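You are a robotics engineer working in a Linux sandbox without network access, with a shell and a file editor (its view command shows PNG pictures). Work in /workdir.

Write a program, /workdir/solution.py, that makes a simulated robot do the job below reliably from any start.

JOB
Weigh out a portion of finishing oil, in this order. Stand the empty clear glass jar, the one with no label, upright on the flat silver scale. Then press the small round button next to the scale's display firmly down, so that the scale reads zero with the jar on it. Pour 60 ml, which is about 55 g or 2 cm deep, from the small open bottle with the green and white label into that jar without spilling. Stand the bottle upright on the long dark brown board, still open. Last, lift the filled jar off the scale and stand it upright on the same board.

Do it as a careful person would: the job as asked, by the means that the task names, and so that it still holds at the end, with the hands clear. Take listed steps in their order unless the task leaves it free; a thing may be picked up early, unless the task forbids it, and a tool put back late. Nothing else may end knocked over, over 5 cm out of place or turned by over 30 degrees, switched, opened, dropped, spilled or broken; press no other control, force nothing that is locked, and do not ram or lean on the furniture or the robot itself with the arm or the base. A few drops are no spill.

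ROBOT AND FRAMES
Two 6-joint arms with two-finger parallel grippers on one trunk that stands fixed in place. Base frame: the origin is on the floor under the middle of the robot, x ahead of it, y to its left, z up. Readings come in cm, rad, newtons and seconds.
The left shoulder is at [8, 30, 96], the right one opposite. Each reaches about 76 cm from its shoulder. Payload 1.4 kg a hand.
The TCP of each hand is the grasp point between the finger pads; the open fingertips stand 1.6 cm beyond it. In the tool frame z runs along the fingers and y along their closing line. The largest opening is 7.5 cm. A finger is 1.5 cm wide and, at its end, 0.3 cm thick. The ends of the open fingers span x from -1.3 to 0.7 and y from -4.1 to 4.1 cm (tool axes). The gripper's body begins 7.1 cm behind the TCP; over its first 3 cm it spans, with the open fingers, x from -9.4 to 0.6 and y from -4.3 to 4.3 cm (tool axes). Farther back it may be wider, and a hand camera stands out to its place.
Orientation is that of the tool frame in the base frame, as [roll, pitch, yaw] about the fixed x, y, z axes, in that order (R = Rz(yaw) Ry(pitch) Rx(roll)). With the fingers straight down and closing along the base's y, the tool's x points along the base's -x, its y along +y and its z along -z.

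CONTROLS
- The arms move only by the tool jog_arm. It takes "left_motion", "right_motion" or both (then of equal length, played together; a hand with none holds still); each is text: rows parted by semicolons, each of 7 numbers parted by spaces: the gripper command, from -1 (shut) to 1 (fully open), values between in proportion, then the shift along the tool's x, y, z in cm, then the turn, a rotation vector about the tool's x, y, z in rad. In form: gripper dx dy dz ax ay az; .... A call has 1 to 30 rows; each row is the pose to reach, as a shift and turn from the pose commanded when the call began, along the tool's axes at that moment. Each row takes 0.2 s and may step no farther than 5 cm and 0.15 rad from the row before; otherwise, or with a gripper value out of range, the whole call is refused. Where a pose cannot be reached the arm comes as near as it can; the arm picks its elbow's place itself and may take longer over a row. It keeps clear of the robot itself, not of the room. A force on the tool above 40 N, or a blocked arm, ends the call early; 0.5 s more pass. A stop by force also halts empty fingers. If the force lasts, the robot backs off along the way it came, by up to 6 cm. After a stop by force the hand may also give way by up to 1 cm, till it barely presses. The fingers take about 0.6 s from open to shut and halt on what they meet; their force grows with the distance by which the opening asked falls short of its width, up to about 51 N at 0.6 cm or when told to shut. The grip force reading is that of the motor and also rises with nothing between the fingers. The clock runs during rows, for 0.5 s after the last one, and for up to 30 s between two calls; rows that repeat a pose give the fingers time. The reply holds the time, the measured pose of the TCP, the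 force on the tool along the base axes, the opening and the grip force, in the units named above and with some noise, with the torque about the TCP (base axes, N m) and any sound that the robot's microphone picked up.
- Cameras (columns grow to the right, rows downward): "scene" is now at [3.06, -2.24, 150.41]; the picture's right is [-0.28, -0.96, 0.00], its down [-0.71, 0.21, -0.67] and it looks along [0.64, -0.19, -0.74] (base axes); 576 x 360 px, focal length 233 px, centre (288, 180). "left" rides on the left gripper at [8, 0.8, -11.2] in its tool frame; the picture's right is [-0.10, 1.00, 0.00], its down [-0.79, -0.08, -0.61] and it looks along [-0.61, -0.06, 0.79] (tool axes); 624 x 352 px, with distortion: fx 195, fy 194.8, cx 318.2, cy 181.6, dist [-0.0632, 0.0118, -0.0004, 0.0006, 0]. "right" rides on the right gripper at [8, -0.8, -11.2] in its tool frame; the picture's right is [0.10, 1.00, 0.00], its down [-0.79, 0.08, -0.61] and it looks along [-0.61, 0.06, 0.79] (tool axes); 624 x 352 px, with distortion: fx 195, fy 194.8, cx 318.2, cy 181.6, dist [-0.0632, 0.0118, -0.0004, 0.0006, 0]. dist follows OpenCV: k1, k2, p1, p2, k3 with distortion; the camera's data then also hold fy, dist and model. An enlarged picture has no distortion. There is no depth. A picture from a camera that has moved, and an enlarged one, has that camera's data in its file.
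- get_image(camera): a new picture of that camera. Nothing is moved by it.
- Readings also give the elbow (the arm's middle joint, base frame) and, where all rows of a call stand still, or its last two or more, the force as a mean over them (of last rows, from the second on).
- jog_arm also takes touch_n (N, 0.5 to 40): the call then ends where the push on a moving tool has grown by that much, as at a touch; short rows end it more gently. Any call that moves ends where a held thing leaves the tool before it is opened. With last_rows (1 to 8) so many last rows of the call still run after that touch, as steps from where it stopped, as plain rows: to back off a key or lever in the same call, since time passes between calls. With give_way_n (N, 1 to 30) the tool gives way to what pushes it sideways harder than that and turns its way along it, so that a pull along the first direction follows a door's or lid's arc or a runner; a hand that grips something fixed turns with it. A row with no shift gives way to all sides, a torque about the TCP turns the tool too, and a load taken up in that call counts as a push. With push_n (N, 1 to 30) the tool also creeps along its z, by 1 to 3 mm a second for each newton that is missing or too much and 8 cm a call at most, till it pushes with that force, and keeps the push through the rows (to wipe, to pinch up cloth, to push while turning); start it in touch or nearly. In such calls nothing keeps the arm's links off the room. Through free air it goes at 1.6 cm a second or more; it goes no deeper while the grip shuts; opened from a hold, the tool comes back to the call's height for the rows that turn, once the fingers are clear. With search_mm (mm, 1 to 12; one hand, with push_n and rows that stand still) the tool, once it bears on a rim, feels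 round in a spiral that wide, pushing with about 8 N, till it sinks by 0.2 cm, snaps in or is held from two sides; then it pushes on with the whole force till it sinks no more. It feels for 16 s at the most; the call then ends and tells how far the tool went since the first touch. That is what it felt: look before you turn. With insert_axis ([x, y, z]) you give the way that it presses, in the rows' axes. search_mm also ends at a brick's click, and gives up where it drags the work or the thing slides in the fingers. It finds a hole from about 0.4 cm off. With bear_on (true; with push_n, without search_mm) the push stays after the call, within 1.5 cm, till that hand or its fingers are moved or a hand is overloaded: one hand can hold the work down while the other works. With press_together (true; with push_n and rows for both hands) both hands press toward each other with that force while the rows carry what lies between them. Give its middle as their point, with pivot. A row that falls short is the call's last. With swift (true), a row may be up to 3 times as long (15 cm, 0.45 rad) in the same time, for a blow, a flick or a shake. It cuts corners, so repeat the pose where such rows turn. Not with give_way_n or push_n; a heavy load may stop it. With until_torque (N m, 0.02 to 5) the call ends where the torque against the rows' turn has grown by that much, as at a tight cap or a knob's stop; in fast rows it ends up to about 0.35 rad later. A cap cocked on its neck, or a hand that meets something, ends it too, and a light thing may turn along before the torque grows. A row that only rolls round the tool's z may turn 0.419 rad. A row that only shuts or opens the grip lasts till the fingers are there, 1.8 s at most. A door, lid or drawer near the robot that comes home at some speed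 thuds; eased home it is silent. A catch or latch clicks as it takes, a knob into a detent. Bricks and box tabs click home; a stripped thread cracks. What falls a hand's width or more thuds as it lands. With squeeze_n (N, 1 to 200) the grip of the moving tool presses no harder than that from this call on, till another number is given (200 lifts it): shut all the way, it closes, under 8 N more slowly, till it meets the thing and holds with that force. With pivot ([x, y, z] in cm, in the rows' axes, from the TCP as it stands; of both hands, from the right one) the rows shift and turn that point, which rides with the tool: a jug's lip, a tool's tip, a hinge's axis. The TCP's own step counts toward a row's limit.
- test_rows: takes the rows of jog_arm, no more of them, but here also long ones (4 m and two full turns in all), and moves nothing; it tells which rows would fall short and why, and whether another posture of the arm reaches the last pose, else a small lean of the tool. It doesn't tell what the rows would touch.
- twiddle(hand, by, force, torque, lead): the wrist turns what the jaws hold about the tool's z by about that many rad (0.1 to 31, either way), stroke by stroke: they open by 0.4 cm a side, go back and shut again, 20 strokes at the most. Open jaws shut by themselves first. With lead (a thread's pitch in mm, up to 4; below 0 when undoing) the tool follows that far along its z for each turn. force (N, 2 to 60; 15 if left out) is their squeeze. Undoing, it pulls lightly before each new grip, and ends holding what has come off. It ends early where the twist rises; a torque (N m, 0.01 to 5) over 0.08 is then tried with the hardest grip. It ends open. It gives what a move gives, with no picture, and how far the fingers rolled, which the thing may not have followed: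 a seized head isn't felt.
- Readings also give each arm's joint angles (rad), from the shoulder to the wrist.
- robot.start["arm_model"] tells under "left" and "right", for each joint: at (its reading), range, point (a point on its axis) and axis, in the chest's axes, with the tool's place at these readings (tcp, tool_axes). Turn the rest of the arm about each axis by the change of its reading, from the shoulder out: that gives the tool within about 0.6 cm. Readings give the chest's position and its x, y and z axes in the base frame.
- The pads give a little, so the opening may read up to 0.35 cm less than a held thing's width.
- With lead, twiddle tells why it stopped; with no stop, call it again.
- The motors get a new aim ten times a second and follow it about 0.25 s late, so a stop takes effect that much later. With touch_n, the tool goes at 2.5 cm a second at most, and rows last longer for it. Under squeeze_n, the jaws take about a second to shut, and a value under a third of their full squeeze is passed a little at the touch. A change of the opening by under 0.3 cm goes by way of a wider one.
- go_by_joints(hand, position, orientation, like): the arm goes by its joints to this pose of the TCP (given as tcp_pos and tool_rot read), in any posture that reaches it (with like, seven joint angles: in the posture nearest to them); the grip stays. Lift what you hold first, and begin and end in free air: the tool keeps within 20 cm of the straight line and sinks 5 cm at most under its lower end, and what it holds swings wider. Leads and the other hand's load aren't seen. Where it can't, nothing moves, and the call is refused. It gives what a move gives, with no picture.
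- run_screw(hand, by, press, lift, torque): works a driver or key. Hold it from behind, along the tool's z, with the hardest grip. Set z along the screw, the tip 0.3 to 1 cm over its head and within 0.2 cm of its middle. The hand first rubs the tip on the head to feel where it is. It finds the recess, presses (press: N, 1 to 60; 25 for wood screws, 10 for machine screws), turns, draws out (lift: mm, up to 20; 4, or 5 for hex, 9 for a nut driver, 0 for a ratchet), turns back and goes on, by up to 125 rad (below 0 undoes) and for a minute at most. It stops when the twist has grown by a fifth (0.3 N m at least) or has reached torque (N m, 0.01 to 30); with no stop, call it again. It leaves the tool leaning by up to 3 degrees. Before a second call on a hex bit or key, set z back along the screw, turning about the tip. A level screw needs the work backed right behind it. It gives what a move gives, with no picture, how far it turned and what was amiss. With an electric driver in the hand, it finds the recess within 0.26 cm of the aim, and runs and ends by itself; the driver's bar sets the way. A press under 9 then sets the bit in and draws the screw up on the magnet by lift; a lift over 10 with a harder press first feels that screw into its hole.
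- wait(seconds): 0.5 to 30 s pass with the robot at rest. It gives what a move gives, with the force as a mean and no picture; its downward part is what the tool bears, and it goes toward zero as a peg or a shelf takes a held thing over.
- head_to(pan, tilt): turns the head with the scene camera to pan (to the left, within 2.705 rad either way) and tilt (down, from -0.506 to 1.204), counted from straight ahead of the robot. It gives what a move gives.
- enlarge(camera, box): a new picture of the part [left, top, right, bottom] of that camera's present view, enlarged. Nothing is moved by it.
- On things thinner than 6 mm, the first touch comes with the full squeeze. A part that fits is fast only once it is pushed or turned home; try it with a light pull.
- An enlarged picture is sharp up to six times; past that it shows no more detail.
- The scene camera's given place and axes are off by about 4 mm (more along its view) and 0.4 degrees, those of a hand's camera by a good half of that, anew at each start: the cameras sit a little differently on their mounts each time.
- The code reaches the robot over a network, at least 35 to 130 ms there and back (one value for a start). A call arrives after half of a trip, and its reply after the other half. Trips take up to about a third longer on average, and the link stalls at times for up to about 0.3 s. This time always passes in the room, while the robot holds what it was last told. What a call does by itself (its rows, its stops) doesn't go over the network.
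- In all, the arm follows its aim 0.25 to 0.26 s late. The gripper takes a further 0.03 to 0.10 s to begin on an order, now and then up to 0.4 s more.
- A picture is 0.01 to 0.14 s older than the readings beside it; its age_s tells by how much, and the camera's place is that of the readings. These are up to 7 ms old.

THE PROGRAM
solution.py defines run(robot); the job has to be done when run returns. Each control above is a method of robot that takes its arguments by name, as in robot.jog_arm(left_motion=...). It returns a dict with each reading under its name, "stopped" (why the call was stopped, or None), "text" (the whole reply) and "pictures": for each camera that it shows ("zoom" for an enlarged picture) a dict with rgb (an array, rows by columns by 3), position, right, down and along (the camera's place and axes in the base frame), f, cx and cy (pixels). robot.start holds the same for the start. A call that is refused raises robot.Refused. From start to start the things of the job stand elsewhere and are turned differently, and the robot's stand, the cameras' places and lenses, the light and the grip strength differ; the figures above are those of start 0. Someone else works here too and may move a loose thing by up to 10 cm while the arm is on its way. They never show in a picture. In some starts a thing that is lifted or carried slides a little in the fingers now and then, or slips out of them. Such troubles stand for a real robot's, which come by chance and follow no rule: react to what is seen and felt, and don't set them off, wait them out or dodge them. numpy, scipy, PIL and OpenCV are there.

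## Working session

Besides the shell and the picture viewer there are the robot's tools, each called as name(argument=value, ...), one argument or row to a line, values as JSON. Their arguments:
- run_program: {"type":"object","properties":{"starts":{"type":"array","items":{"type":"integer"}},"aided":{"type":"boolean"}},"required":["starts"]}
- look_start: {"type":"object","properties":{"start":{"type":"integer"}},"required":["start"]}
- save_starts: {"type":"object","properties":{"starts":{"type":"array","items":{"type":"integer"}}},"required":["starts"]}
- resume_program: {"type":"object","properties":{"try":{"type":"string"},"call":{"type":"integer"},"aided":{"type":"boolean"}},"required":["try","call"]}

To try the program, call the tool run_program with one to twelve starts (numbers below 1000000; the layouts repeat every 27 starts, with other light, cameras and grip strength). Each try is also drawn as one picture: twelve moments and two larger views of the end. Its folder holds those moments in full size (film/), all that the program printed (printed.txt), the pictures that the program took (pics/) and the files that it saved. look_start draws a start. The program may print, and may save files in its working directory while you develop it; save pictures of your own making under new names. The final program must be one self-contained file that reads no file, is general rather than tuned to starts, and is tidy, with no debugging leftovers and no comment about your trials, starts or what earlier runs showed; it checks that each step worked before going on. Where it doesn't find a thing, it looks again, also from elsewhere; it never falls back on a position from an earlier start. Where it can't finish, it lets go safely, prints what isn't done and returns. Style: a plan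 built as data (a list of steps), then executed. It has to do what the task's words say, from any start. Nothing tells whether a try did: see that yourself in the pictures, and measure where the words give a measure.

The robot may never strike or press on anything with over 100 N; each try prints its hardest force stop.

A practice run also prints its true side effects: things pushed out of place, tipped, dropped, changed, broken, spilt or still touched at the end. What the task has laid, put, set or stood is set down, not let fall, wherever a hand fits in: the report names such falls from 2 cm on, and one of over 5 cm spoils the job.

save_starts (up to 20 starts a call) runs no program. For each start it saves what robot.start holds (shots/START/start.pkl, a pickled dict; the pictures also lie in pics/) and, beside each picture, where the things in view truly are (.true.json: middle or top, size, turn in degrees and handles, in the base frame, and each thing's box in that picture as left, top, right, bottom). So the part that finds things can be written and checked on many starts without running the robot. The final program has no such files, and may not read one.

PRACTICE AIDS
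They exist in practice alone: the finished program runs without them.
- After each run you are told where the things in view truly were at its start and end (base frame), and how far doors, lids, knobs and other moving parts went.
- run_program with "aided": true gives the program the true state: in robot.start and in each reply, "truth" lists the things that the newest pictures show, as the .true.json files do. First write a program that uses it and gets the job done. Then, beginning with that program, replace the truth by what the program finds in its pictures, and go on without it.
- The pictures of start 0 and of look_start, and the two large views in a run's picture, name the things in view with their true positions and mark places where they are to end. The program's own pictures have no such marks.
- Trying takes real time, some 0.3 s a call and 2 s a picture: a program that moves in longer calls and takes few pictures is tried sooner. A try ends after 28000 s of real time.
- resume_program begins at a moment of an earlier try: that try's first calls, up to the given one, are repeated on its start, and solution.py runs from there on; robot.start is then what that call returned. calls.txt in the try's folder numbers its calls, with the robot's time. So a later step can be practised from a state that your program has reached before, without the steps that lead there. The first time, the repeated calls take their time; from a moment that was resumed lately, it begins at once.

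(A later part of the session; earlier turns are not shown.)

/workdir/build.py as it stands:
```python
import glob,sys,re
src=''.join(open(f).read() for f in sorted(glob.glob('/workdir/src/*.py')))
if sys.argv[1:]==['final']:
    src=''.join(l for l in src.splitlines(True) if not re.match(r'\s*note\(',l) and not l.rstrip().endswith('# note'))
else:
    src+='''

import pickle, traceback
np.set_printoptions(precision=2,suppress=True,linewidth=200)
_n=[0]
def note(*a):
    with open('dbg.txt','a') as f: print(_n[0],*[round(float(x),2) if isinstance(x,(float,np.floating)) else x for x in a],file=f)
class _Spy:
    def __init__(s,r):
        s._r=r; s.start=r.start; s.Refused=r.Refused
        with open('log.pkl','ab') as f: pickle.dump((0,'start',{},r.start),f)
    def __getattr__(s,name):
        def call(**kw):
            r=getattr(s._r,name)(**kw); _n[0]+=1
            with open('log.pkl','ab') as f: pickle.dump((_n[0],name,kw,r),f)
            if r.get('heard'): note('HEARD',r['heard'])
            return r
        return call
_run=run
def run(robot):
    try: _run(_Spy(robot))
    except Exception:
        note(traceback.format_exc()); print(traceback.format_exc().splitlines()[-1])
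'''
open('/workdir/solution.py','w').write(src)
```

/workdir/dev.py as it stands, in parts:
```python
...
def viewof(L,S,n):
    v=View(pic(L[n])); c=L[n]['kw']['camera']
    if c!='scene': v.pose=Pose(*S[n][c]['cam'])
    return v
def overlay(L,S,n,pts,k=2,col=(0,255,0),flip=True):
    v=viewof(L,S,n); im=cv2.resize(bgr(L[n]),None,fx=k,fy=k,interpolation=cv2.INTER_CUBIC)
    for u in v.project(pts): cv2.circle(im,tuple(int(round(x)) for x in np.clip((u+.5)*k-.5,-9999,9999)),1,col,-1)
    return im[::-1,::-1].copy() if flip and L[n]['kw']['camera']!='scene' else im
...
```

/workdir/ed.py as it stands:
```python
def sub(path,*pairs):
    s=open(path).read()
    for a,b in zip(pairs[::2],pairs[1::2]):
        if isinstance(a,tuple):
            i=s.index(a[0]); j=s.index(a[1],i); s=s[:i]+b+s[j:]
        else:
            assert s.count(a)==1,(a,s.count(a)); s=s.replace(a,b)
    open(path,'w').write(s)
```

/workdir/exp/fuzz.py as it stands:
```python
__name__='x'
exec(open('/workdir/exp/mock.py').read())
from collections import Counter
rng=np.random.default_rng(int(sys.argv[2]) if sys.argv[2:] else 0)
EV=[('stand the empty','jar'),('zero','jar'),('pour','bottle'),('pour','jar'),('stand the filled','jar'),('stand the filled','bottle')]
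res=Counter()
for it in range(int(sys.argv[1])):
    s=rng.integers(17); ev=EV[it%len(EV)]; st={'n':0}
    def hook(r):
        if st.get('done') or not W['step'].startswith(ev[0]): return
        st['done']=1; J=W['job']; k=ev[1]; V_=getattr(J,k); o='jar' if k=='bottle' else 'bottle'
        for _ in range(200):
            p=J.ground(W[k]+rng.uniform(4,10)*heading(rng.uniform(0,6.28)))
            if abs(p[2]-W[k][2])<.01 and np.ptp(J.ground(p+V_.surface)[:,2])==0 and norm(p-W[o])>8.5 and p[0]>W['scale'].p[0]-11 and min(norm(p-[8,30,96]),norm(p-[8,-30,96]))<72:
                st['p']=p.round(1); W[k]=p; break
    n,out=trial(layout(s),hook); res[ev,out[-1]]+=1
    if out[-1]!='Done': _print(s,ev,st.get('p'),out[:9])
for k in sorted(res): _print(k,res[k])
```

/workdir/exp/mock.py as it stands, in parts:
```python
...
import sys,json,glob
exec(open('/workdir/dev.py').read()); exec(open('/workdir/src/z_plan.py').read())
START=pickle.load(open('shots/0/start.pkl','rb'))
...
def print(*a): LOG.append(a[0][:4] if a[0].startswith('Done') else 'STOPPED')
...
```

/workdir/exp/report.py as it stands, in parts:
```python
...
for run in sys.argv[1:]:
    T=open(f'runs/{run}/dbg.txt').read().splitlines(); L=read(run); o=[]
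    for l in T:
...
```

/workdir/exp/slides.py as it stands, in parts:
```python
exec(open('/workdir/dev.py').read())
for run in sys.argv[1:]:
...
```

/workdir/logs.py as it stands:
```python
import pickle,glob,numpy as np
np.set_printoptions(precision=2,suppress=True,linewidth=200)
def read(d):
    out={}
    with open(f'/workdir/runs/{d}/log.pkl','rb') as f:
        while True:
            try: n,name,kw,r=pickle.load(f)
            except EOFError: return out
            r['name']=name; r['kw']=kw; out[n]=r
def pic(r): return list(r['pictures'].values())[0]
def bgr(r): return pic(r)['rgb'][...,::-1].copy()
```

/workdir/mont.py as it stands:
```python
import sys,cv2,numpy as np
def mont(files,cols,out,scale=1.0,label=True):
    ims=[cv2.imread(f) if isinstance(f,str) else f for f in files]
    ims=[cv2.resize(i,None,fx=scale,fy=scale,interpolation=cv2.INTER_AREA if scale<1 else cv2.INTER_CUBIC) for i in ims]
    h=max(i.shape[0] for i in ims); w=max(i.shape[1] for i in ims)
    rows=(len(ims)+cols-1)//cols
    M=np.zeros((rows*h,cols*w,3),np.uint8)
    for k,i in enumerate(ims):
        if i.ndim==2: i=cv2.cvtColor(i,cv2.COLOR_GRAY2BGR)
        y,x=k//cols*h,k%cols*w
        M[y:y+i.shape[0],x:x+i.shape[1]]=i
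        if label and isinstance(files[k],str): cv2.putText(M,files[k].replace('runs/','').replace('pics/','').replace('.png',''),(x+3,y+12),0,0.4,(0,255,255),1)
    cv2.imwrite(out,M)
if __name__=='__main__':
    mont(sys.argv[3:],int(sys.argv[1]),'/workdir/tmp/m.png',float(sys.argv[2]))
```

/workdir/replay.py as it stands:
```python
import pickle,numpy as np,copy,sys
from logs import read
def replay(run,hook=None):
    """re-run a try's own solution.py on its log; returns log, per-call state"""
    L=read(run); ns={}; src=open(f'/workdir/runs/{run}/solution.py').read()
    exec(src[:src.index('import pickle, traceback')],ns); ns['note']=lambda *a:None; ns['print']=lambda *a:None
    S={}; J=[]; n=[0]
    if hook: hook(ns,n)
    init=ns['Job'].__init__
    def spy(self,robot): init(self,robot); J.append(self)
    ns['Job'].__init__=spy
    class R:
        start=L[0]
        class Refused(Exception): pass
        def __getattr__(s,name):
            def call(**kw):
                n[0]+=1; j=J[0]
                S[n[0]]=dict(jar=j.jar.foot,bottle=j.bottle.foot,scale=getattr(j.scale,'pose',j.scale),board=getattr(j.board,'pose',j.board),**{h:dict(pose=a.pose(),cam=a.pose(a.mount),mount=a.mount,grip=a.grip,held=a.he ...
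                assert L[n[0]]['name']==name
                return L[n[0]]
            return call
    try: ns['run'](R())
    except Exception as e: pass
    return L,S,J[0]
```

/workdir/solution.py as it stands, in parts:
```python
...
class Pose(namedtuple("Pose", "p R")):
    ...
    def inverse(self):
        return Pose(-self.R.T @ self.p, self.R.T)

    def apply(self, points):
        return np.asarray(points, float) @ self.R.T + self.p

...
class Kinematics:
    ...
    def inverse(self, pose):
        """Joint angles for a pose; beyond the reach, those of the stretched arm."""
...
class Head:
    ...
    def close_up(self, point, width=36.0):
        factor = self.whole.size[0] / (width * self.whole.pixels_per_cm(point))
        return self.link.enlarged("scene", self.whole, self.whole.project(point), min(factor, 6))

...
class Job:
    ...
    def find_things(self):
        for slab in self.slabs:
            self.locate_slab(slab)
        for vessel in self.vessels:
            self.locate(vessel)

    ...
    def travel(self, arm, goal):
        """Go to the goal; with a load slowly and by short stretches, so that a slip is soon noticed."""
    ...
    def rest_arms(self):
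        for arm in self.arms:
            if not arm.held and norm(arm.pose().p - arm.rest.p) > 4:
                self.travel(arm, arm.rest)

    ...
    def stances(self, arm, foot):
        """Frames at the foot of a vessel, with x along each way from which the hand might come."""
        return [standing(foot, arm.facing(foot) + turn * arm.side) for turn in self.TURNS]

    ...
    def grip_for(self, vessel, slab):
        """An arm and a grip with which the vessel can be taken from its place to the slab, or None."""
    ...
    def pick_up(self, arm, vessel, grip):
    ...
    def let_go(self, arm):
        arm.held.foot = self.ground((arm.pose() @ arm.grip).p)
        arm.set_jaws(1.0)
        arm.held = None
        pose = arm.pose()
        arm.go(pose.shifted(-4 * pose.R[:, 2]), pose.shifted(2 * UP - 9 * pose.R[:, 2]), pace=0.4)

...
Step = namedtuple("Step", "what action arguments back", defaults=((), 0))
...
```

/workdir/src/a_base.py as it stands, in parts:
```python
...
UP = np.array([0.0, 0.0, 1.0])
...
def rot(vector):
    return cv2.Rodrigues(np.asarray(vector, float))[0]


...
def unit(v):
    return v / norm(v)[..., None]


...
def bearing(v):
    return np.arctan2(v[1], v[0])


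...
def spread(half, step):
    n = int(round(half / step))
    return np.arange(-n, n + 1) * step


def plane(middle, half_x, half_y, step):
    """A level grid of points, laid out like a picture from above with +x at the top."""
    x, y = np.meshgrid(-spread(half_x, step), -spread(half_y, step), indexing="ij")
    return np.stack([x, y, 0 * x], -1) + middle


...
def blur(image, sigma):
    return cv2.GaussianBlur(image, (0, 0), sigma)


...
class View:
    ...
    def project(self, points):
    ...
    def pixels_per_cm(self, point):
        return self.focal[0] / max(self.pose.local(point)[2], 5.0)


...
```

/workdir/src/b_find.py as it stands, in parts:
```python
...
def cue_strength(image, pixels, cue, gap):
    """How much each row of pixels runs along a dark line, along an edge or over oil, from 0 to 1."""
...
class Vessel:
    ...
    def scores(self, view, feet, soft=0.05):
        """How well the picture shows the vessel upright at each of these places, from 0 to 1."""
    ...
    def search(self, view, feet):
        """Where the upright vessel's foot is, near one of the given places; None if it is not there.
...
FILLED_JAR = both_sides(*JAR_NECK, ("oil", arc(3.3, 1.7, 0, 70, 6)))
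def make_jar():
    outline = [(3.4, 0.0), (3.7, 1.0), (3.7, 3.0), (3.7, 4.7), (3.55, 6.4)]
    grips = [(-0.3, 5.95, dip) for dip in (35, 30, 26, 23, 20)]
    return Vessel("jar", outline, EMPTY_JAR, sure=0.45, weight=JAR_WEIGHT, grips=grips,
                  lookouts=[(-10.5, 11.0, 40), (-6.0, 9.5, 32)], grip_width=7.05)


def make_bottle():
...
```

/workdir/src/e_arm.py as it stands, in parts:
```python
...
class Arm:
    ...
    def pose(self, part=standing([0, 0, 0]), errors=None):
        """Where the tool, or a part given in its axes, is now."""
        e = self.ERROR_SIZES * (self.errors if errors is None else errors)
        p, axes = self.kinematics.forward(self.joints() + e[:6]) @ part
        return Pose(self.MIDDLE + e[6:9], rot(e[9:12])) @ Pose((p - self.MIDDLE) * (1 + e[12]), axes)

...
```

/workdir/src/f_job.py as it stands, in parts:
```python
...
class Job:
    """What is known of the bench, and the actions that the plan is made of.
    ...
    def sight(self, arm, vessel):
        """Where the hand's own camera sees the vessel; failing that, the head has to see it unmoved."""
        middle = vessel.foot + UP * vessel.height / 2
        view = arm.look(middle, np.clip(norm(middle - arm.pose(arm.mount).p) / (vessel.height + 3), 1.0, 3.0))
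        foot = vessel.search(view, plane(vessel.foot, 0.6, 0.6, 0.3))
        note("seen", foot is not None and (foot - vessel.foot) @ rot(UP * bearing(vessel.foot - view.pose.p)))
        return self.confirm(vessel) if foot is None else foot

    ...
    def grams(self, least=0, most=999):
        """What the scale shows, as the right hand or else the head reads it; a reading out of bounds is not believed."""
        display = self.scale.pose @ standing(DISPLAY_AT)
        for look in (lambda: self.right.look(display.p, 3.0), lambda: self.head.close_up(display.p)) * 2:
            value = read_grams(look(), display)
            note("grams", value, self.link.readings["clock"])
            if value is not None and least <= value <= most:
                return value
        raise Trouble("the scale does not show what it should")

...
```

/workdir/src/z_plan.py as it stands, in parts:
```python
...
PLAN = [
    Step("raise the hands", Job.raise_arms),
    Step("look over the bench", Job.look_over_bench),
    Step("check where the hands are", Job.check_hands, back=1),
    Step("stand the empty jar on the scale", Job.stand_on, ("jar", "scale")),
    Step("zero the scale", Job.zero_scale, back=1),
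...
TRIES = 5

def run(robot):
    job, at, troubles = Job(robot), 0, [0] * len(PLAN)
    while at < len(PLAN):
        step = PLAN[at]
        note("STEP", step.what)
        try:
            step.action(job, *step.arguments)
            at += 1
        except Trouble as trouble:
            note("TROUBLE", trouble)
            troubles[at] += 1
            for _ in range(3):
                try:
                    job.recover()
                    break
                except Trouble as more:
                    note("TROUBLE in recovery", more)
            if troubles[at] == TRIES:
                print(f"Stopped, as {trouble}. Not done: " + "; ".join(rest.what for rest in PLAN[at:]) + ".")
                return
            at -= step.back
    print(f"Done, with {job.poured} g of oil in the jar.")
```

```bash
cd /workdir && cat > exp/why.py <<'E'
exec(open('/workdir/dev.py').read())
ims=[]
for arg in sys.argv[1:]:
    run,n,k=arg.split(':'); n=int(n); L,S,J=replay(run); v=viewof(L,S,n)
    V=make_bottle() if k=='b' else make_jar()
    if k=='f': V.marks=FILLED_JAR
    foot=S[n][V.name]; P=plane(foot,2,2,0.05).reshape(-1,3); sc=V.scores(v,P); f=P[sc.argmax()]
    side=unit(np.cross(UP,v.pose.p-f)); fr=np.stack([np.cross(side,UP),side,UP]); s=v.pixels_per_cm(f); im=blur(v.log,max(.6,.05*s))
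    print(arg,f-foot,sc.max().round(2),[round(float(cue_strength(im,v.project(f+c@fr)[None],q,.25*s)[0]),2) for q,c in V.marks])
    ims.append(cv2.resize(overlay(L,S,n,np.concatenate([f+c@fr for q,c in V.marks]),k=2),(832,470),interpolation=cv2.INTER_AREA))
while len(ims)%2: ims.append(0*ims[0])
cv2.imwrite('/workdir/tmp/m.png',np.vstack([np.hstack(ims[i:i+2]) for i in range(0,len(ims),2)]))
E
python3 exp/why.py 018_start139:83:b 018_start139:86:b 018_start70:89:b 018_start63:234:f
```

```text
018_start139:83:b [ 2.   -1.15  0.  ] 0.44 [0.0, 0.33, 0.3, 0.5, 0.73, 0.67, 0.6]
018_start139:86:b [ 1.5 -0.8  0. ] 0.85 [1.0, 1.0, 0.78, 1.0, 0.73, 0.74, 0.61]
018_start70:89:b [ 1.85 -0.95  0.  ] 0.71 [1.0, 1.0, 0.45, 0.33, 0.88, 0.73, 0.99]
018_start63:234:f [-0.25  0.05  0.  ] 0.41 [0.23, 0.38, 0.38, 0.67, 0.26, 0.74]
```

View /workdir/tmp/m.png

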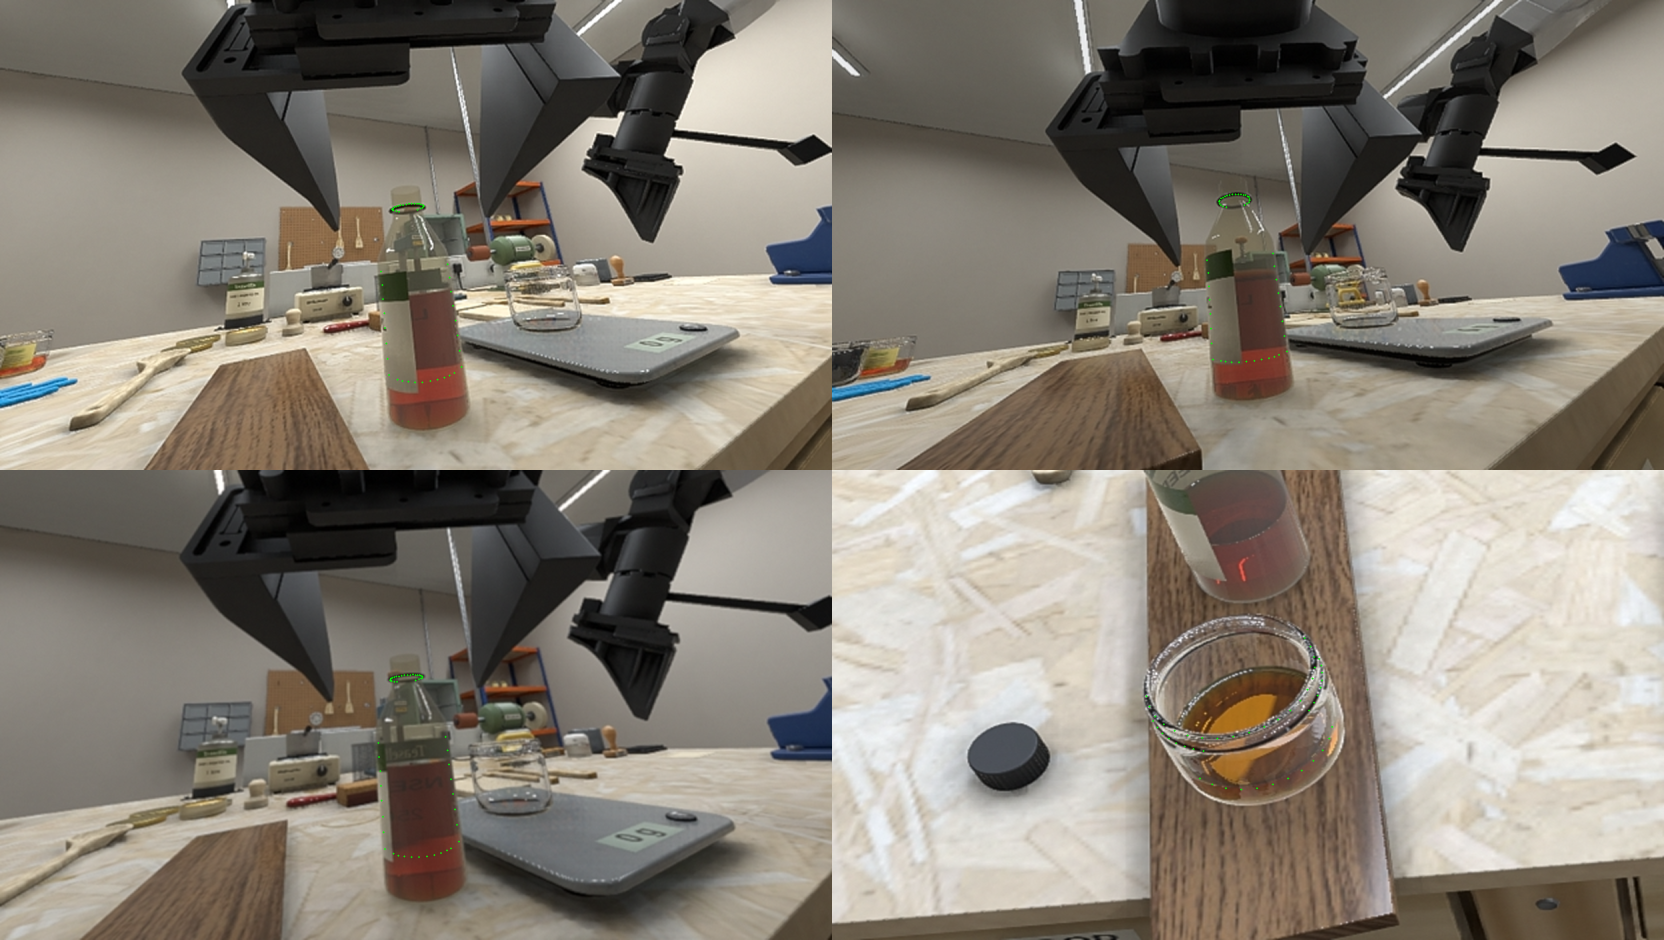

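```bash
cd /workdir && cat > exp/zs.py <<'E'
exec(open('/workdir/dev.py').read())
import re
got=[]
def note(*a):
    if a[0]=='search': got.append(a)
for run in sys.argv[1:]:
    L,S,J=replay(run); o=[]; filled=False
    for l in open(f'runs/{run}/dbg.txt'):
        w=l.split()
        if 'POURED' in l: filled=True
        if len(w)>2 and w[1]=='search' and L[int(w[0])]['kw']['camera']!='scene':
            n=int(w[0]); V=make_bottle() if w[2]=='bottle' else make_jar()
            if filled and w[2]=='jar': V.marks=FILLED_JAR
            V.foot=S[n][V.name]; v=viewof(L,S,n)
            if L[n]['kw']['camera']=='right' and V.foot[2]>89: continue
            V.search(v,plane(V.foot,.6,.6,.3)[...,None,:]+np.outer(spread(.6,.1),UP)); d=(got[-1][2]-V.foot)@rot(UP*bearing(V.foot-v.pose.p))
            o.append(f"{w[2][0]}{float(w[-1])*100:.0f}>{got[-1][3]*100:.0f}({d[0]:.1f},{d[1]:.2f},{d[2]:.1f})")
    print(run[4:],*o)
E
python3 exp/zs.py $(ls runs | grep -E '^01[58]')
```

```text
start28 j66>84(0.5,0.09,-0.3) j48>52(0.1,0.02,-0.1) b81>80(0.4,0.10,-0.1) b92>94(0.7,0.20,0.2) j87>89(0.6,0.07,-0.2) j78>78(0.5,0.38,0.0)
start54 j87>93(0.1,0.08,-0.1) j68>59(0.4,-0.17,-0.2) b75>76(0.7,0.08,0.1) b87>91(0.5,0.03,0.2) j73>73(0.0,0.00,0.0) j65>56(0.8,0.11,-0.1)
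start56 j86>83(0.3,-0.05,-0.1) j61>61(0.1,-0.24,0.0) b80>80(0.5,-0.01,0.0) b89>90(0.5,0.35,0.1) j90>89(0.3,0.00,0.0) j56>57(-0.3,0.13,0.2)
start57 j84>84(0.1,-0.18,0.0) j55>55(0.0,-0.26,0.0) b77>78(0.6,-0.05,0.1) b90>91(-0.7,0.05,-0.2) j89>89(0.2,0.03,0.0) j63>69(0.2,-0.02,0.1)
start58 j10>11(-0.8,-0.63,0.1) j91>91(0.0,-0.08,0.0) j60>60(-0.1,-0.26,0.0) b72>70(-0.1,-0.11,-0.3) b88>88(0.5,-0.00,-0.1) j83>83(-0.2,-0.03,0.1) j65>65(-0.1,0.20,0.1)
start61 j94>79(0.3,0.03,-0.2) j64>64(-0.1,0.00,0.0) b80>80(0.6,0.01,0.0) b95>96(0.5,0.06,0.2) j86>85(-0.1,-0.08,0.1) j69>69(0.4,0.04,0.0)
start62 j70>87(0.7,0.15,-0.4) j34>68(0.3,-0.04,-0.2) b75>76(0.2,0.18,-0.1) b90>90(0.5,0.19,0.2) j88>89(0.6,0.03,-0.2) j66>66(0.2,0.13,0.0)
start64 j86>91(0.1,0.08,-0.1) j63>57(0.3,0.01,-0.2) b80>80(0.6,-0.06,0.0) b92>92(0.5,0.00,0.2) j87>84(0.6,-0.11,-0.2) j76>76(0.1,0.24,0.1)
start114 j81>94(0.4,0.11,-0.2) j71>65(0.3,-0.13,-0.2) b77>77(0.7,0.15,0.2) b90>91(0.1,0.20,0.2) j87>87(0.4,-0.04,-0.1) j67>70(0.0,0.00,0.1)
start122 j91>89(0.4,0.02,-0.2) j64>67(0.1,0.01,-0.1) b74>76(0.5,-0.03,0.1) b88>88(0.8,-0.06,0.4) j83>81(0.5,-0.04,-0.1) j61>61(0.5,0.05,0.0)
start139 j67>83(0.4,-0.02,-0.3) j44>52(0.4,-0.11,-0.3) b23>79(0.4,-0.10,-0.6) b20>92(0.6,-0.08,-0.5) j73>86(0.3,-0.13,-0.2) j64>77(0.7,0.24,-0.2)
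start143 j88>89(0.3,0.04,-0.2) j61>59(0.2,-0.02,-0.1) b80>80(0.8,0.09,0.0) b93>96(0.5,0.35,0.2) j92>92(-0.1,0.01,0.0) j73>70(-0.1,0.32,0.1)
start63 j87>86(-0.2,-0.11,0.1) j52>54(0.1,-0.25,-0.1) b58>58(0.9,0.13,0.0) b89>88(0.2,0.19,-0.1) j87>83(0.5,0.04,-0.1) j59>65(0.2,0.18,0.1)
start65 j86>98(0.3,0.05,-0.2) j56>66(0.2,0.03,-0.1) b63>53(0.2,-0.03,-0.3) b85>85(0.8,0.06,0.0) j85>88(0.6,-0.07,-0.2) j59>58(-0.4,0.09,0.1)
start67 j85>85(-0.2,0.10,0.0) j64>64(-0.1,0.05,0.0) j87>87(0.0,0.03,0.0) j56>52(0.1,-0.02,-0.1) b82>81(0.1,-0.14,-0.3) b94>94(0.6,0.13,0.0) b82>83(0.8,-0.01,-0.2) b94>94(0.7,-0.13,0.0) j87>89(0.4,-0.17,-0.1) j70>68(0.3,-0.08,0.0) j86>88(0.6,-0.13,-0.2) j65>61(0.5,-0.03,-0.1)
start69 j84>92(0.1,-0.09,-0.1) j64>66(0.1,-0.23,-0.1) b50>69(0.4,-0.02,-0.2) b91>91(0.2,-0.05,-0.2) j82>86(0.6,-0.06,-0.2) j70>70(0.2,0.20,0.0)
start70 j79>88(0.1,0.02,-0.1) j39>60(0.3,-0.09,-0.2) b21>71(0.8,-0.04,-0.3) b87>87(0.6,0.00,-0.1) j75>81(0.7,-0.04,-0.3) j55>62(0.4,-0.03,-0.1)
start93 j84>90(0.2,0.13,-0.1) j63>63(-0.0,0.08,0.0) j83>87(0.2,0.11,-0.1) j63>63(-0.1,0.04,0.0) b75>75(0.4,0.10,0.0) b90>92(0.5,0.06,0.2) j84>83(0.5,-0.13,-0.1) j60>68(-0.1,0.01,0.2)
```

```bash
cd /workdir && python3 - <<'E'
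from ed import sub
sub('src/f_job.py',
'''        foot = vessel.search(view, plane(vessel.foot, 0.6, 0.6, 0.3))
''','''        foot = vessel.search(view, np.array([plane(vessel.foot + z * UP, 0.6, 0.6, 0.3) for z in spread(0.6, 0.1)]))
''',
'''        """What the scale shows, as the right hand or else the head reads it; a reading out of bounds is not believed."""
''','''        """What the scale shows, read by the right hand or else the head; a number out of bounds is not believed."""
''')
s=open('src/z_plan.py').read()
s=s[:s.index('def run(')]+'''def attempt(what, action, *arguments):
    """Carry out an action; tells whether it worked."""
    note("STEP", what)
    try:
        action(*arguments)
    except Trouble as trouble:
        note("TROUBLE", trouble)
        print(f"Could not {what}: {trouble}.")
        return False
    return True


def run(robot):
    job, at, failures = Job(robot), 0, [0] * len(PLAN)
    while at < len(PLAN):
        step = PLAN[at]
        if attempt(step.what, step.action, job, *step.arguments):
            at += 1
            continue
        for _ in range(3):
            if attempt("free the hands", job.recover):
                break
        failures[at] += 1
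        if failures[at] == TRIES:
            print("Stopped. Not done: " + "; ".join(rest.what for rest in PLAN[at:]) + ".")
            return
        at -= step.back
    print(f"Done, with {job.poured} g of oil in the jar.")
'''
open('src/z_plan.py','w').write(s)
E
python3 build.py final && awk 'length>120{print FILENAME": "FNR": "length}' solution.py; grep -n "note" solution.py; wc -l solution.py; python3 - <<'E'
import re,ast
s=open('/workdir/solution.py').read()
names=set()
for n in ast.walk(ast.parse(s)):
    if isinstance(n,(ast.FunctionDef,ast.ClassDef)): names.add(n.name)
    if isinstance(n,ast.Name) and isinstance(n.ctx,ast.Store): names.add(n.id)
    if isinstance(n,ast.Attribute) and isinstance(n.ctx,ast.Store): names.add(n.attr)
    if isinstance(n,ast.arg): names.add(n.arg)
print([n for n in names if len(re.findall(r'\b'+n+r'\b',s))<2])
for f in ast.walk(ast.parse(s)):
    if isinstance(f,ast.FunctionDef):
        st={n.id for n in ast.walk(f) if isinstance(n,ast.Name) and isinstance(n.ctx,ast.Store)}|{a.arg for a in f.args.args}
        ld={n.id for n in ast.walk(f) if isinstance(n,ast.Name) and isinstance(n.ctx,ast.Load)}
        if st-ld-{'_'}: print(f.name,st-ld-{'_'})
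print(re.findall(r'\n{4,}',s), [l for l in s.splitlines() if l!=l.rstrip()])
E
cat exp/mock.py | tail -40
```

```text
1218 solution.py
['__matmul__']
[] []
                if h in W['hold']:
                    k,g=W['hold'][h]; W[k]=(P@g).p; W['tilt']=np.arccos(min(1,(P@g).R[2,2]))/DEG
                    if v[0]>0: del W['hold'][h]; W[k]=W['job'].ground(W[k])
                    else: w=7.05 if k=='jar' else 5.4
                s.r[h+'_gripper_width']=w
        W['hook'](s); return s.r
    def wait(s,**kw): s.r=dict(s.r); s.r['clock']+=0.7; return s.r
W={}
class V:
    def __init__(s,p=None): s.pose=p
Head.turn_to_bench=lambda s:None; Head.survey=lambda s:V(); Head.close_up=lambda s,*a:V(); BenchGrain.__init__=lambda s,v:None
Arm.look=lambda s,*a:V(s.pose(s.mount)); Arm.take_bearings=lambda s,b:True; Arm.find_fingertips=lambda s:None; Vessel.mirror_axis=lambda s,v:np.zeros(3)
def _f(s,v,e): s.pose=W[s.name]; return True
Slab.lies_still=lambda s,v:s.pose is W[s.name]
find_bench_edge=lambda v:W['scale'].p[0]-14.2
Slab.find=_f
Vessel.search=lambda s,v,feet,*a,**k:(W[s.name].copy() if norm(feet-W[s.name]).min()<0.6 else None)
find_button=lambda v,n:n
def read_grams(v,d):
    W['g']+=max(0,(9*(W['tilt']-82.3)-W['g'])*0.3); return int(W['g'])
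_i=Job.__init__
def init(s,r): _i(s,r); W['job']=s
Job.__init__=init
LOG=[]
def note(*a):
    if a[0] in('TROUBLE','TROUBLE in recovery'): LOG.append('!'+str(a[1]))
    if a[0]=='pick': LOG.append(f"{a[1][0]}{a[2][0]}:d{a[5]:.0f}t{a[7]:.0f}")
    if a[0]=='set down': LOG.append(f"s{a[2]:.0f}")
    if a[0]=='pour roll': LOG.append(f"roll{a[1]}")
    if a[0]=='STEP': W['step']=a[1]
_print=print
def print(*a): LOG.append(a[0][:4] if a[0].startswith('Done') else 'STOPPED')
def trial(lay,hook=lambda r:None):
    W.clear(); W.update(lay); W.update(hold={},tilt=0,g=0,hook=hook); LOG.clear(); r=R(); run(r)
    out=[]
    for l in LOG:
        if not(out and out[-1]==l): out.append(l)
    return r.n,out
if __name__=='__main__':
    for s in range(17): _print(s,*trial(layout(s)))
```

```bash
cd /workdir && sed -i "s/^def print(\*a): LOG.append(a\[0\]\[:4\] if a\[0\].startswith('Done') else 'STOPPED')/def print(*a): a[0].startswith('Could') or LOG.append(a[0][:4] if a[0].startswith('Done') else 'STOPPED')/" exp/mock.py && python3 build.py && python3 exp/fuzz.py 60 3 | tail -7; python3 build.py final && cp solution.py final_v1.py && md5sum solution.py
```

```text
(('pour', 'bottle'), 'Done') 10
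(('pour', 'jar'), 'Done') 10
(('stand the empty', 'jar'), 'Done') 10
(('stand the filled', 'bottle'), 'Done') 10
(('stand the filled', 'jar'), 'Done') 10
(('zero', 'jar'), 'Done') 10
9d311a0d678a2fe6941a524cc7d36d9c  solution.py
```

run_program(
  starts=[139,67,163,171],
  aided=false,
)

```text
start 139: the program ran to its end; ended at 275 s after 211 calls; force stops 0; side effects: none; picture: runs/019_start139/film.png
truly, at the start (base frame, cm): clean spare jar middle [46.3, -21.4, 91.2], turned -150.0 degrees; bench scale pan top [53.3, -6.0, 89.8], turned -90.0 degrees; bench scale tare button middle [42.9, -11.5, 89.9], slid to -0.0 (shut 0.0, open 0.2); linseed oil bottle middle [48.5, 12.4, 95.9], turned 124.0 degrees; walnut board middle [57.0, 23.0, 88.6], turned 0.0 degrees; scoop drawer middle [56.6, 34.8, 72.3], slid to 0.0 (shut 0.0, open 33.0); bench scale middle [51.5, -6.0, 88.9], turned -90.0 degrees; abrasives drawer middle [56.6, -12.7, 72.3], slid to 0.0 (shut 0.0, open 33.0); wax drawer middle [56.6, -52.7, 72.3], slid to 0.0 (shut 0.0, open 33.0); vice jaw middle [39.0, -70.0, 95.0], slid to 0.0 (shut 0.0, open 8.0); bare ash butter board middle [71.5, -15.5, 88.6], turned 0.0 degrees
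truly, at the end (base frame, cm): clean spare jar middle [51.1, 22.7, 92.4], turned -108.0 degrees; bench scale pan top [53.3, -6.0, 89.8], turned -90.0 degrees; bench scale tare button middle [42.9, -11.5, 89.9], slid to -0.0 (shut 0.0, open 0.2); linseed oil bottle middle [63.0, 22.6, 97.1], turned 139.0 degrees; walnut board middle [57.0, 23.0, 88.6], turned 0.0 degrees; vice jaw middle [39.0, -70.0, 95.0], slid to 0.0 (shut 0.0, open 8.0); vice screw bar middle [31.5, -70.0, 92.6], turned to 0.0 degrees (shut 0.0, open 200.0); lid middle [45.0, 34.0, 88.8], turned -90.0 degrees; pasteboard care card middle [65.5, -70.0, 88.0], turned -86.0 degrees; wax drawer middle [56.6, -52.7, 72.3], slid to 0.0 (shut 0.0, open 33.0)
truly, parts that move: bench scale tare button slides from 0 (shut) to 2 (open) mm: -0 at the start, -0 to 2 on the way, -0 at the end; scoop drawer slides from 0 (shut) to 330 (open) mm: 0 at the start, 0 to 0 on the way, 0 at the end; abrasives drawer slides from 0 (shut) to 330 (open) mm: 0 at the start, 0 to 0 on the way, 0 at the end; wax drawer slides from 0 (shut) to 330 (open) mm: 0 at the start, 0 to 0 on the way, 0 at the end; vice jaw slides from 0 (shut) to 80 (open) mm: 0 at the start, 0 to 0 on the way, 0 at the end; vice screw bar turns from 0 (shut) to 200 (open) degrees: 0 at the start, 0 to 0 on the way, 0 at the end; spoon drawer slides from 0 (shut) to 330 (open) mm: 0 at the start, 0 to 0 on the way, 0 at the end; dial turns from 0 (shut) to 355 (open) degrees: 0 at the start, 0 to 0 on the way, 0 at the end
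Done, with 54 g of oil in the jar.

start 67: the program ran to its end; ended at 341 s after 239 calls; force stops 0; side effects: none; picture: runs/019_start67/film.png
truly, at the start (base frame, cm): clean spare jar middle [67.3, -27.0, 91.2], turned 25.0 degrees; bench scale pan top [63.3, -6.0, 89.8], turned -90.0 degrees; bench scale tare button middle [52.9, -11.5, 89.9], slid to -0.0 (shut 0.0, open 0.2); linseed oil bottle middle [53.0, 9.0, 95.9], turned 65.0 degrees; walnut board middle [68.8, 19.6, 88.6], turned -180.0 degrees; scoop drawer middle [66.6, 34.8, 72.3], slid to 0.0 (shut 0.0, open 33.0); bench scale middle [61.5, -6.0, 88.9], turned -90.0 degrees; abrasives drawer middle [66.6, -12.7, 72.3], slid to 0.0 (shut 0.0, open 33.0); wax drawer middle [66.6, -52.7, 72.3], slid to 0.0 (shut 0.0, open 33.0); bare ash butter board middle [81.5, -15.5, 88.6], turned 0.0 degrees
truly, at the end (base frame, cm): clean spare jar middle [62.6, 19.1, 92.4], turned 66.0 degrees; bench scale pan top [63.3, -6.0, 89.8], turned -90.0 degrees; bench scale tare button middle [52.9, -11.5, 89.9], slid to -0.0 (shut 0.0, open 0.2); linseed oil bottle middle [74.6, 19.1, 97.1], turned 74.0 degrees; walnut board middle [68.8, 19.6, 88.6], turned -180.0 degrees; vice screw bar middle [41.5, -70.0, 92.6], turned to 0.0 degrees (shut 0.0, open 200.0); vice jaw middle [49.0, -70.0, 95.0], slid to 0.0 (shut 0.0, open 8.0); lid middle [55.0, 34.0, 88.8], turned -90.0 degrees
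truly, parts that move: bench scale tare button slides from 0 (shut) to 2 (open) mm: -0 at the start, -0 to 2 on the way, -0 at the end; scoop drawer slides from 0 (shut) to 330 (open) mm: 0 at the start, 0 to 0 on the way, 0 at the end; abrasives drawer slides from 0 (shut) to 330 (open) mm: 0 at the start, 0 to 0 on the way, 0 at the end; wax drawer slides from 0 (shut) to 330 (open) mm: 0 at the start, 0 to 0 on the way, 0 at the end; vice screw bar turns from 0 (shut) to 200 (open) degrees: 0 at the start, 0 to 0 on the way, 0 at the end; vice jaw slides from 0 (shut) to 80 (open) mm: 0 at the start, 0 to 0 on the way, 0 at the end
Could not stand the empty jar on the scale: the right arm was stopped: stopped in row 9 (right hand): the held thing left the tool; the commanded pose is now the measured one.
Could not stand the empty jar on the scale: the right arm was stopped: stopped in row 9 (right hand): the held thing left the tool; the commanded pose is now the measured one.
Done, with 55 g of oil in the jar.

start 163: the program ran to its end; ended at 317 s after 241 calls; force stops 0; side effects: none; picture: runs/019_start163/film.png
truly, at the start (base frame, cm): clean spare jar middle [59.5, -41.5, 91.2], turned 1.0 degrees; bench scale pan top [63.3, -16.0, 89.8], turned -90.0 degrees; bench scale tare button middle [52.9, -21.5, 89.9], slid to -0.0 (shut 0.0, open 0.2); linseed oil bottle middle [68.8, -1.2, 95.9], turned 116.0 degrees; walnut board middle [74.0, 12.6, 88.6], turned -12.0 degrees; lid middle [55.0, 24.0, 88.8], turned -90.0 degrees; vice screw bar middle [41.5, -80.0, 92.6], turned to 0.0 degrees (shut 0.0, open 200.0); scoop drawer middle [66.6, 24.8, 72.3], slid to 0.0 (shut 0.0, open 33.0); vice jaw middle [49.0, -80.0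, 95.0], slid to 0.0 (shut 0.0, open 8.0); wax drawer middle [66.6, -62.7, 72.3], slid to 0.0 (shut 0.0, open 33.0)
truly, at the end (base frame, cm): clean spare jar middle [63.5, 14.1, 92.4], turned 57.0 degrees; bench scale pan top [63.3, -16.0, 89.8], turned -90.0 degrees; bench scale tare button middle [52.9, -21.5, 89.9], slid to -0.0 (shut 0.0, open 0.2); linseed oil bottle middle [74.3, 12.0, 97.1], turned 127.0 degrees; walnut board middle [74.0, 12.6, 88.6], turned -12.0 degrees; vice screw bar middle [41.5, -80.0, 92.6], turned to 0.0 degrees (shut 0.0, open 200.0); vice jaw middle [49.0, -80.0, 95.0], slid to 0.0 (shut 0.0, open 8.0); lid middle [55.0, 24.0, 88.8], turned -90.0 degrees
truly, parts that move: bench scale tare button slides from 0 (shut) to 2 (open) mm: -0 at the start, -0 to 2 on the way, -0 at the end; vice screw bar turns from 0 (shut) to 200 (open) degrees: 0 at the start, 0 to 0 on the way, 0 at the end; scoop drawer slides from 0 (shut) to 330 (open) mm: 0 at the start, 0 to 0 on the way, 0 at the end; vice jaw slides from 0 (shut) to 80 (open) mm: 0 at the start, 0 to 0 on the way, 0 at the end; wax drawer slides from 0 (shut) to 330 (open) mm: 0 at the start, 0 to 0 on the way, 0 at the end; spoon drawer slides from 0 (shut) to 330 (open) mm: 0 at the start, 0 to 0 on the way, 0 at the end; abrasives drawer slides from 0 (shut) to 330 (open) mm: 0 at the start, 0 to 0 on the way, 0 at the end
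Could not zero the scale: the jar is no longer where it was.
Done, with 55 g of oil in the jar.

start 171: the program ran to its end; ended at 290 s after 212 calls; force stops 0; side effects: none; picture: runs/019_start171/film.png
truly, at the start (base frame, cm): clean spare jar middle [48.5, -36.5, 91.2], turned -157.0 degrees; bench scale pan top [53.3, -11.0, 89.8], turned -90.0 degrees; bench scale tare button middle [42.9, -16.5, 89.9], slid to -0.0 (shut 0.0, open 0.2); linseed oil bottle middle [43.6, 2.6, 95.9], turned 122.0 degrees; walnut board middle [49.6, 18.5, 88.6], turned -171.0 degrees; lid middle [45.0, 29.0, 88.8], turned -90.0 degrees; vice screw bar middle [31.5, -75.0, 92.6], turned to 0.0 degrees (shut 0.0, open 200.0); vice jaw middle [39.0, -75.0, 95.0], slid to 0.0 (shut 0.0, open 8.0); scoop drawer middle [56.6, 29.8, 72.3], slid to 0.0 (shut 0.0, open 33.0); wax drawer middle [56.6, -57.7, 72.3], slid to 0.0 (shut 0.0, open 33.0); pasteboard care card middle [65.5, -75.0, 88.0], turned -86.0 degrees
truly, at the end (base frame, cm): clean spare jar middle [46.2, 17.5, 92.4], turned -107.0 degrees; bench scale pan top [53.3, -11.0, 89.8], turned -90.0 degrees; bench scale tare button middle [42.9, -16.5, 89.9], slid to -0.0 (shut 0.0, open 0.2); linseed oil bottle middle [59.3, 19.2, 97.1], turned 152.0 degrees; walnut board middle [49.6, 18.5, 88.6], turned -171.0 degrees; vice jaw middle [39.0, -75.0, 95.0], slid to 0.0 (shut 0.0, open 8.0); vice screw bar middle [31.5, -75.0, 92.6], turned to 0.0 degrees (shut 0.0, open 200.0); lid middle [45.0, 29.0, 88.8], turned -90.0 degrees; pasteboard care card middle [65.5, -75.0, 88.0], turned -86.0 degrees; wax drawer middle [56.6, -57.7, 72.3], slid to 0.0 (shut 0.0, open 33.0)
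truly, parts that move: bench scale tare button slides from 0 (shut) to 2 (open) mm: -0 at the start, -0 to 2 on the way, -0 at the end; vice screw bar turns from 0 (shut) to 200 (open) degrees: 0 at the start, 0 to 0 on the way, 0 at the end; vice jaw slides from 0 (shut) to 80 (open) mm: 0 at the start, 0 to 0 on the way, 0 at the end; scoop drawer slides from 0 (shut) to 330 (open) mm: 0 at the start, 0 to 0 on the way, 0 at the end; wax drawer slides from 0 (shut) to 330 (open) mm: 0 at the start, 0 to 0 on the way, 0 at the end; spoon drawer slides from 0 (shut) to 330 (open) mm: 0 at the start, 0 to 0 on the way, 0 at the end; abrasives drawer slides from 0 (shut) to 330 (open) mm: 0 at the start, 0 to 0 on the way, 0 at the end
Done, with 55 g of oil in the jar.
```

```bash
cd /workdir && cat > exp/hack2.py <<'E'

_laps=[0.8,1.6,2.4,3.0,4.2]
def _plan(job):
    k=int(job.link.robot.start['pictures']['scene']['rgb'].sum())%5
    for lap in _laps[k:]+_laps[:k]:
        job.rest_arms(); job.find_things()
        arm,grip=job.grip_for(job.jar,job.scale)
        job.pick_up(arm,job.jar,grip)
        foot=job.scale.pose.apply([0,-8.5-3.5+lap,2.0])
        job.travel(arm,job.stances(arm,foot)[0]@arm.grip.inverse())
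        t=[t for t in job.link.readings['truth'] if t['name'].endswith('jar')][0]; y=t['centre'][1]
        job.let_go(arm); job.rest_arms()
        r=job.link.call('get_image',camera='scene'); job.head.close_up(foot)
        t=[t for t in r['truth'] if t['name'].endswith('jar')][0]; p=[t for t in r['truth'] if t['name'].endswith('pan')][0]
        py=(p.get('centre') or p.get('top'))[1]
        print('lap',round(y-py+12,1),'->',round(t['centre'][1]-py,1),t['centre'][2],'tilt',t.get('tilt'),_n[0])
        if t.get('tilt',0)>4: return
PLAN=PLAN[:3]+[Step('x',_plan)]; TRIES=1
E
python3 build.py && cat exp/hack2.py >> solution.py
```

```text
(no output)
```

run_program(
  starts=[56,62,65],
  aided=true,
)

```text
start 56: the program ran to its end; ended at 91 s after 62 calls; force stops 0; side effects: none; picture: runs/020_start56/film.png
truly, at the start (base frame, cm): clean spare jar middle [59.1, -22.0, 91.2], turned -119.0 degrees; bench scale pan top [58.3, -6.0, 89.8], turned -90.0 degrees; bench scale tare button middle [47.9, -11.5, 89.9], slid to -0.0 (shut 0.0, open 0.2); linseed oil bottle middle [53.8, 7.4, 95.9], turned -176.0 degrees; walnut board middle [66.2, 20.5, 88.6], turned 178.0 degrees; lid middle [50.0, 34.0, 88.8], turned -90.0 degrees; scoop drawer middle [61.6, 34.8, 72.3], slid to 0.0 (shut 0.0, open 33.0); bench scale middle [56.5, -6.0, 88.9], turned -90.0 degrees; abrasives drawer middle [61.6, -12.7, 72.3], slid to 0.0 (shut 0.0, open 33.0); wax drawer middle [61.6, -52.7, 72.3], slid to 0.0 (shut 0.0, open 33.0); bare ash butter board middle [76.5, -15.5, 88.6], turned 0.0 degrees; vice screw bar middle [36.5, -70.0, 92.6], turned to 0.0 degrees (shut 0.0, open 200.0); vice jaw middle [44.0, -70.0, 95.0], slid to 0.0 (shut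 0.0, open 8.0); finished stirring paddle middle [83.0, -27.1, 88.6], turned 0.0 degrees
truly, at the end (base frame, cm): clean spare jar middle [56.5, -17.8, 92.0], turned -116.0 degrees; bench scale pan top [58.3, -6.0, 89.8], turned -90.0 degrees; bench scale tare button middle [47.9, -11.5, 89.9], slid to -0.0 (shut 0.0, open 0.2); linseed oil bottle middle [53.8, 7.4, 95.9], turned -176.0 degrees; walnut board middle [66.2, 20.5, 88.6], turned 178.0 degrees; vice jaw middle [44.0, -70.0, 95.0], slid to 0.0 (shut 0.0, open 8.0); vice screw bar middle [36.5, -70.0, 92.6], turned to 0.0 degrees (shut 0.0, open 200.0); lid middle [50.0, 34.0, 88.8], turned -90.0 degrees; pasteboard care card middle [70.5, -70.0, 88.0], turned -86.0 degrees; wax drawer middle [61.6, -52.7, 72.3], slid to 0.0 (shut 0.0, open 33.0)
truly, parts that move: bench scale tare button slides from 0 (shut) to 2 (open) mm: -0 at the start, -0 to -0 on the way, -0 at the end; scoop drawer slides from 0 (shut) to 330 (open) mm: 0 at the start, 0 to 0 on the way, 0 at the end; abrasives drawer slides from 0 (shut) to 330 (open) mm: 0 at the start, 0 to 0 on the way, 0 at the end; wax drawer slides from 0 (shut) to 330 (open) mm: 0 at the start, 0 to 0 on the way, 0 at the end; vice screw bar turns from 0 (shut) to 200 (open) degrees: 0 at the start, 0 to 0 on the way, 0 at the end; vice jaw slides from 0 (shut) to 80 (open) mm: 0 at the start, 0 to 0 on the way, 0 at the end; spoon drawer slides from 0 (shut) to 330 (open) mm: 0 at the start, 0 to 0 on the way, 0 at the end; dial turns from 0 (shut) to 355 (open) degrees: 0 at the start, 0 to 0 on the way, 0 at the end
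lap 0.8 -> -11.8 92.0 tilt 20 62
Done, with 0 g of oil in the jar.

start 62: the program ran to its end; ended at 88 s after 58 calls; force stops 0; side effects: none; picture: runs/020_start62/film.png
truly, at the start (base frame, cm): clean spare jar middle [62.3, -26.2, 91.2], turned -105.0 degrees; bench scale pan top [58.3, -11.0, 89.8], turned -90.0 degrees; bench scale tare button middle [47.9, -16.5, 89.9], slid to -0.0 (shut 0.0, open 0.2); linseed oil bottle middle [63.0, 2.8, 95.9], turned -130.0 degrees; walnut board middle [67.9, 19.2, 88.6], turned -176.0 degrees; lid middle [50.0, 29.0, 88.8], turned -90.0 degrees; bench scale middle [56.5, -11.0, 88.9], turned -90.0 degrees; scoop drawer middle [61.6, 29.8, 72.3], slid to 0.0 (shut 0.0, open 33.0); abrasives drawer middle [61.6, -17.7, 72.3], slid to 0.0 (shut 0.0, open 33.0); bare ash butter board middle [76.5, -20.5, 88.6], turned 0.0 degrees; wax drawer middle [61.6, -57.7, 72.3], slid to 0.0 (shut 0.0, open 33.0); finished stirring paddle middle [83.0, -32.1, 88.6], turned 0.0 degrees
truly, at the end (base frame, cm): clean spare jar middle [56.5, -22.9, 92.0], turned -106.0 degrees; bench scale pan top [58.3, -11.0, 89.8], turned -90.0 degrees; bench scale tare button middle [47.9, -16.5, 89.9], slid to -0.0 (shut 0.0, open 0.2); linseed oil bottle middle [63.0, 2.8, 95.9], turned -130.0 degrees; walnut board middle [67.9, 19.2, 88.6], turned -176.0 degrees; vice jaw middle [44.0, -75.0, 95.0], slid to 0.0 (shut 0.0, open 8.0); vice screw bar middle [36.5, -75.0, 92.6], turned to 0.0 degrees (shut 0.0, open 200.0); lid middle [50.0, 29.0, 88.8], turned -90.0 degrees
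truly, parts that move: bench scale tare button slides from 0 (shut) to 2 (open) mm: -0 at the start, -0 to -0 on the way, -0 at the end; scoop drawer slides from 0 (shut) to 330 (open) mm: 0 at the start, 0 to 0 on the way, 0 at the end; abrasives drawer slides from 0 (shut) to 330 (open) mm: 0 at the start, 0 to 0 on the way, 0 at the end; wax drawer slides from 0 (shut) to 330 (open) mm: 0 at the start, 0 to 0 on the way, 0 at the end; vice jaw slides from 0 (shut) to 80 (open) mm: 0 at the start, 0 to 0 on the way, 0 at the end; vice screw bar turns from 0 (shut) to 200 (open) degrees: 0 at the start, 0 to 0 on the way, 0 at the end; spoon drawer slides from 0 (shut) to 330 (open) mm: 0 at the start, 0 to 0 on the way, 0 at the end
lap 1.2 -> -11.9 92.0 tilt 20 58
Done, with 0 g of oil in the jar.

start 65: the program ran to its end; ended at 87 s after 56 calls; force stops 0; side effects: none; picture: runs/020_start65/film.png
truly, at the start (base frame, cm): clean spare jar middle [55.2, -28.2, 91.2], turned 105.0 degrees; bench scale pan top [58.3, -6.0, 89.8], turned -90.0 degrees; bench scale tare button middle [47.9, -11.5, 89.9], slid to -0.0 (shut 0.0, open 0.2); linseed oil bottle middle [60.2, 11.3, 95.9], turned 83.0 degrees; walnut board middle [64.5, 23.7, 88.6], turned 171.0 degrees; lid middle [50.0, 34.0, 88.8], turned -90.0 degrees; scoop drawer middle [61.6, 34.8, 72.3], slid to 0.0 (shut 0.0, open 33.0); bench scale middle [56.5, -6.0, 88.9], turned -90.0 degrees; abrasives drawer middle [61.6, -12.7, 72.3], slid to 0.0 (shut 0.0, open 33.0); wax drawer middle [61.6, -52.7, 72.3], slid to 0.0 (shut 0.0, open 33.0); bare ash butter board middle [76.5, -15.5, 88.6], turned 0.0 degrees; vice screw bar middle [36.5, -70.0, 92.6], turned to 0.0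 degrees (shut 0.0, open 200.0); vice jaw middle [44.0, -70.0, 95.0], slid to 0.0 (shut 0.0, open 8.0); finished stirring paddle middle [83.0, -27.1, 88.6], turned 0.0 degrees
truly, at the end (base frame, cm): clean spare jar middle [56.4, -17.5, 92.0], turned 120.0 degrees; bench scale pan top [58.3, -6.0, 89.8], turned -90.0 degrees; bench scale tare button middle [47.9, -11.5, 89.9], slid to -0.0 (shut 0.0, open 0.2); linseed oil bottle middle [60.2, 11.3, 95.9], turned 83.0 degrees; walnut board middle [64.5, 23.7, 88.6], turned 171.0 degrees; vice jaw middle [44.0, -70.0, 95.0], slid to 0.0 (shut 0.0, open 8.0); vice screw bar middle [36.5, -70.0, 92.6], turned to 0.0 degrees (shut 0.0, open 200.0); lid middle [50.0, 34.0, 88.8], turned -90.0 degrees; pasteboard care card middle [70.5, -70.0, 88.0], turned -86.0 degrees; wax drawer middle [61.6, -52.7, 72.3], slid to 0.0 (shut 0.0, open 33.0)
truly, parts that move: bench scale tare button slides from 0 (shut) to 2 (open) mm: -0 at the start, -0 to -0 on the way, -0 at the end; scoop drawer slides from 0 (shut) to 330 (open) mm: 0 at the start, 0 to 0 on the way, 0 at the end; abrasives drawer slides from 0 (shut) to 330 (open) mm: 0 at the start, 0 to 0 on the way, 0 at the end; wax drawer slides from 0 (shut) to 330 (open) mm: 0 at the start, 0 to 0 on the way, 0 at the end; vice screw bar turns from 0 (shut) to 200 (open) degrees: 0 at the start, 0 to 0 on the way, 0 at the end; vice jaw slides from 0 (shut) to 80 (open) mm: 0 at the start, 0 to 0 on the way, 0 at the end; spoon drawer slides from 0 (shut) to 330 (open) mm: 0 at the start, 0 to 0 on the way, 0 at the end; dial turns from 0 (shut) to 355 (open) degrees: 0 at the start, 0 to 0 on the way, 0 at the end
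lap 1.4 -> -11.5 92.0 tilt 22 56
Done, with 0 g of oil in the jar.
```

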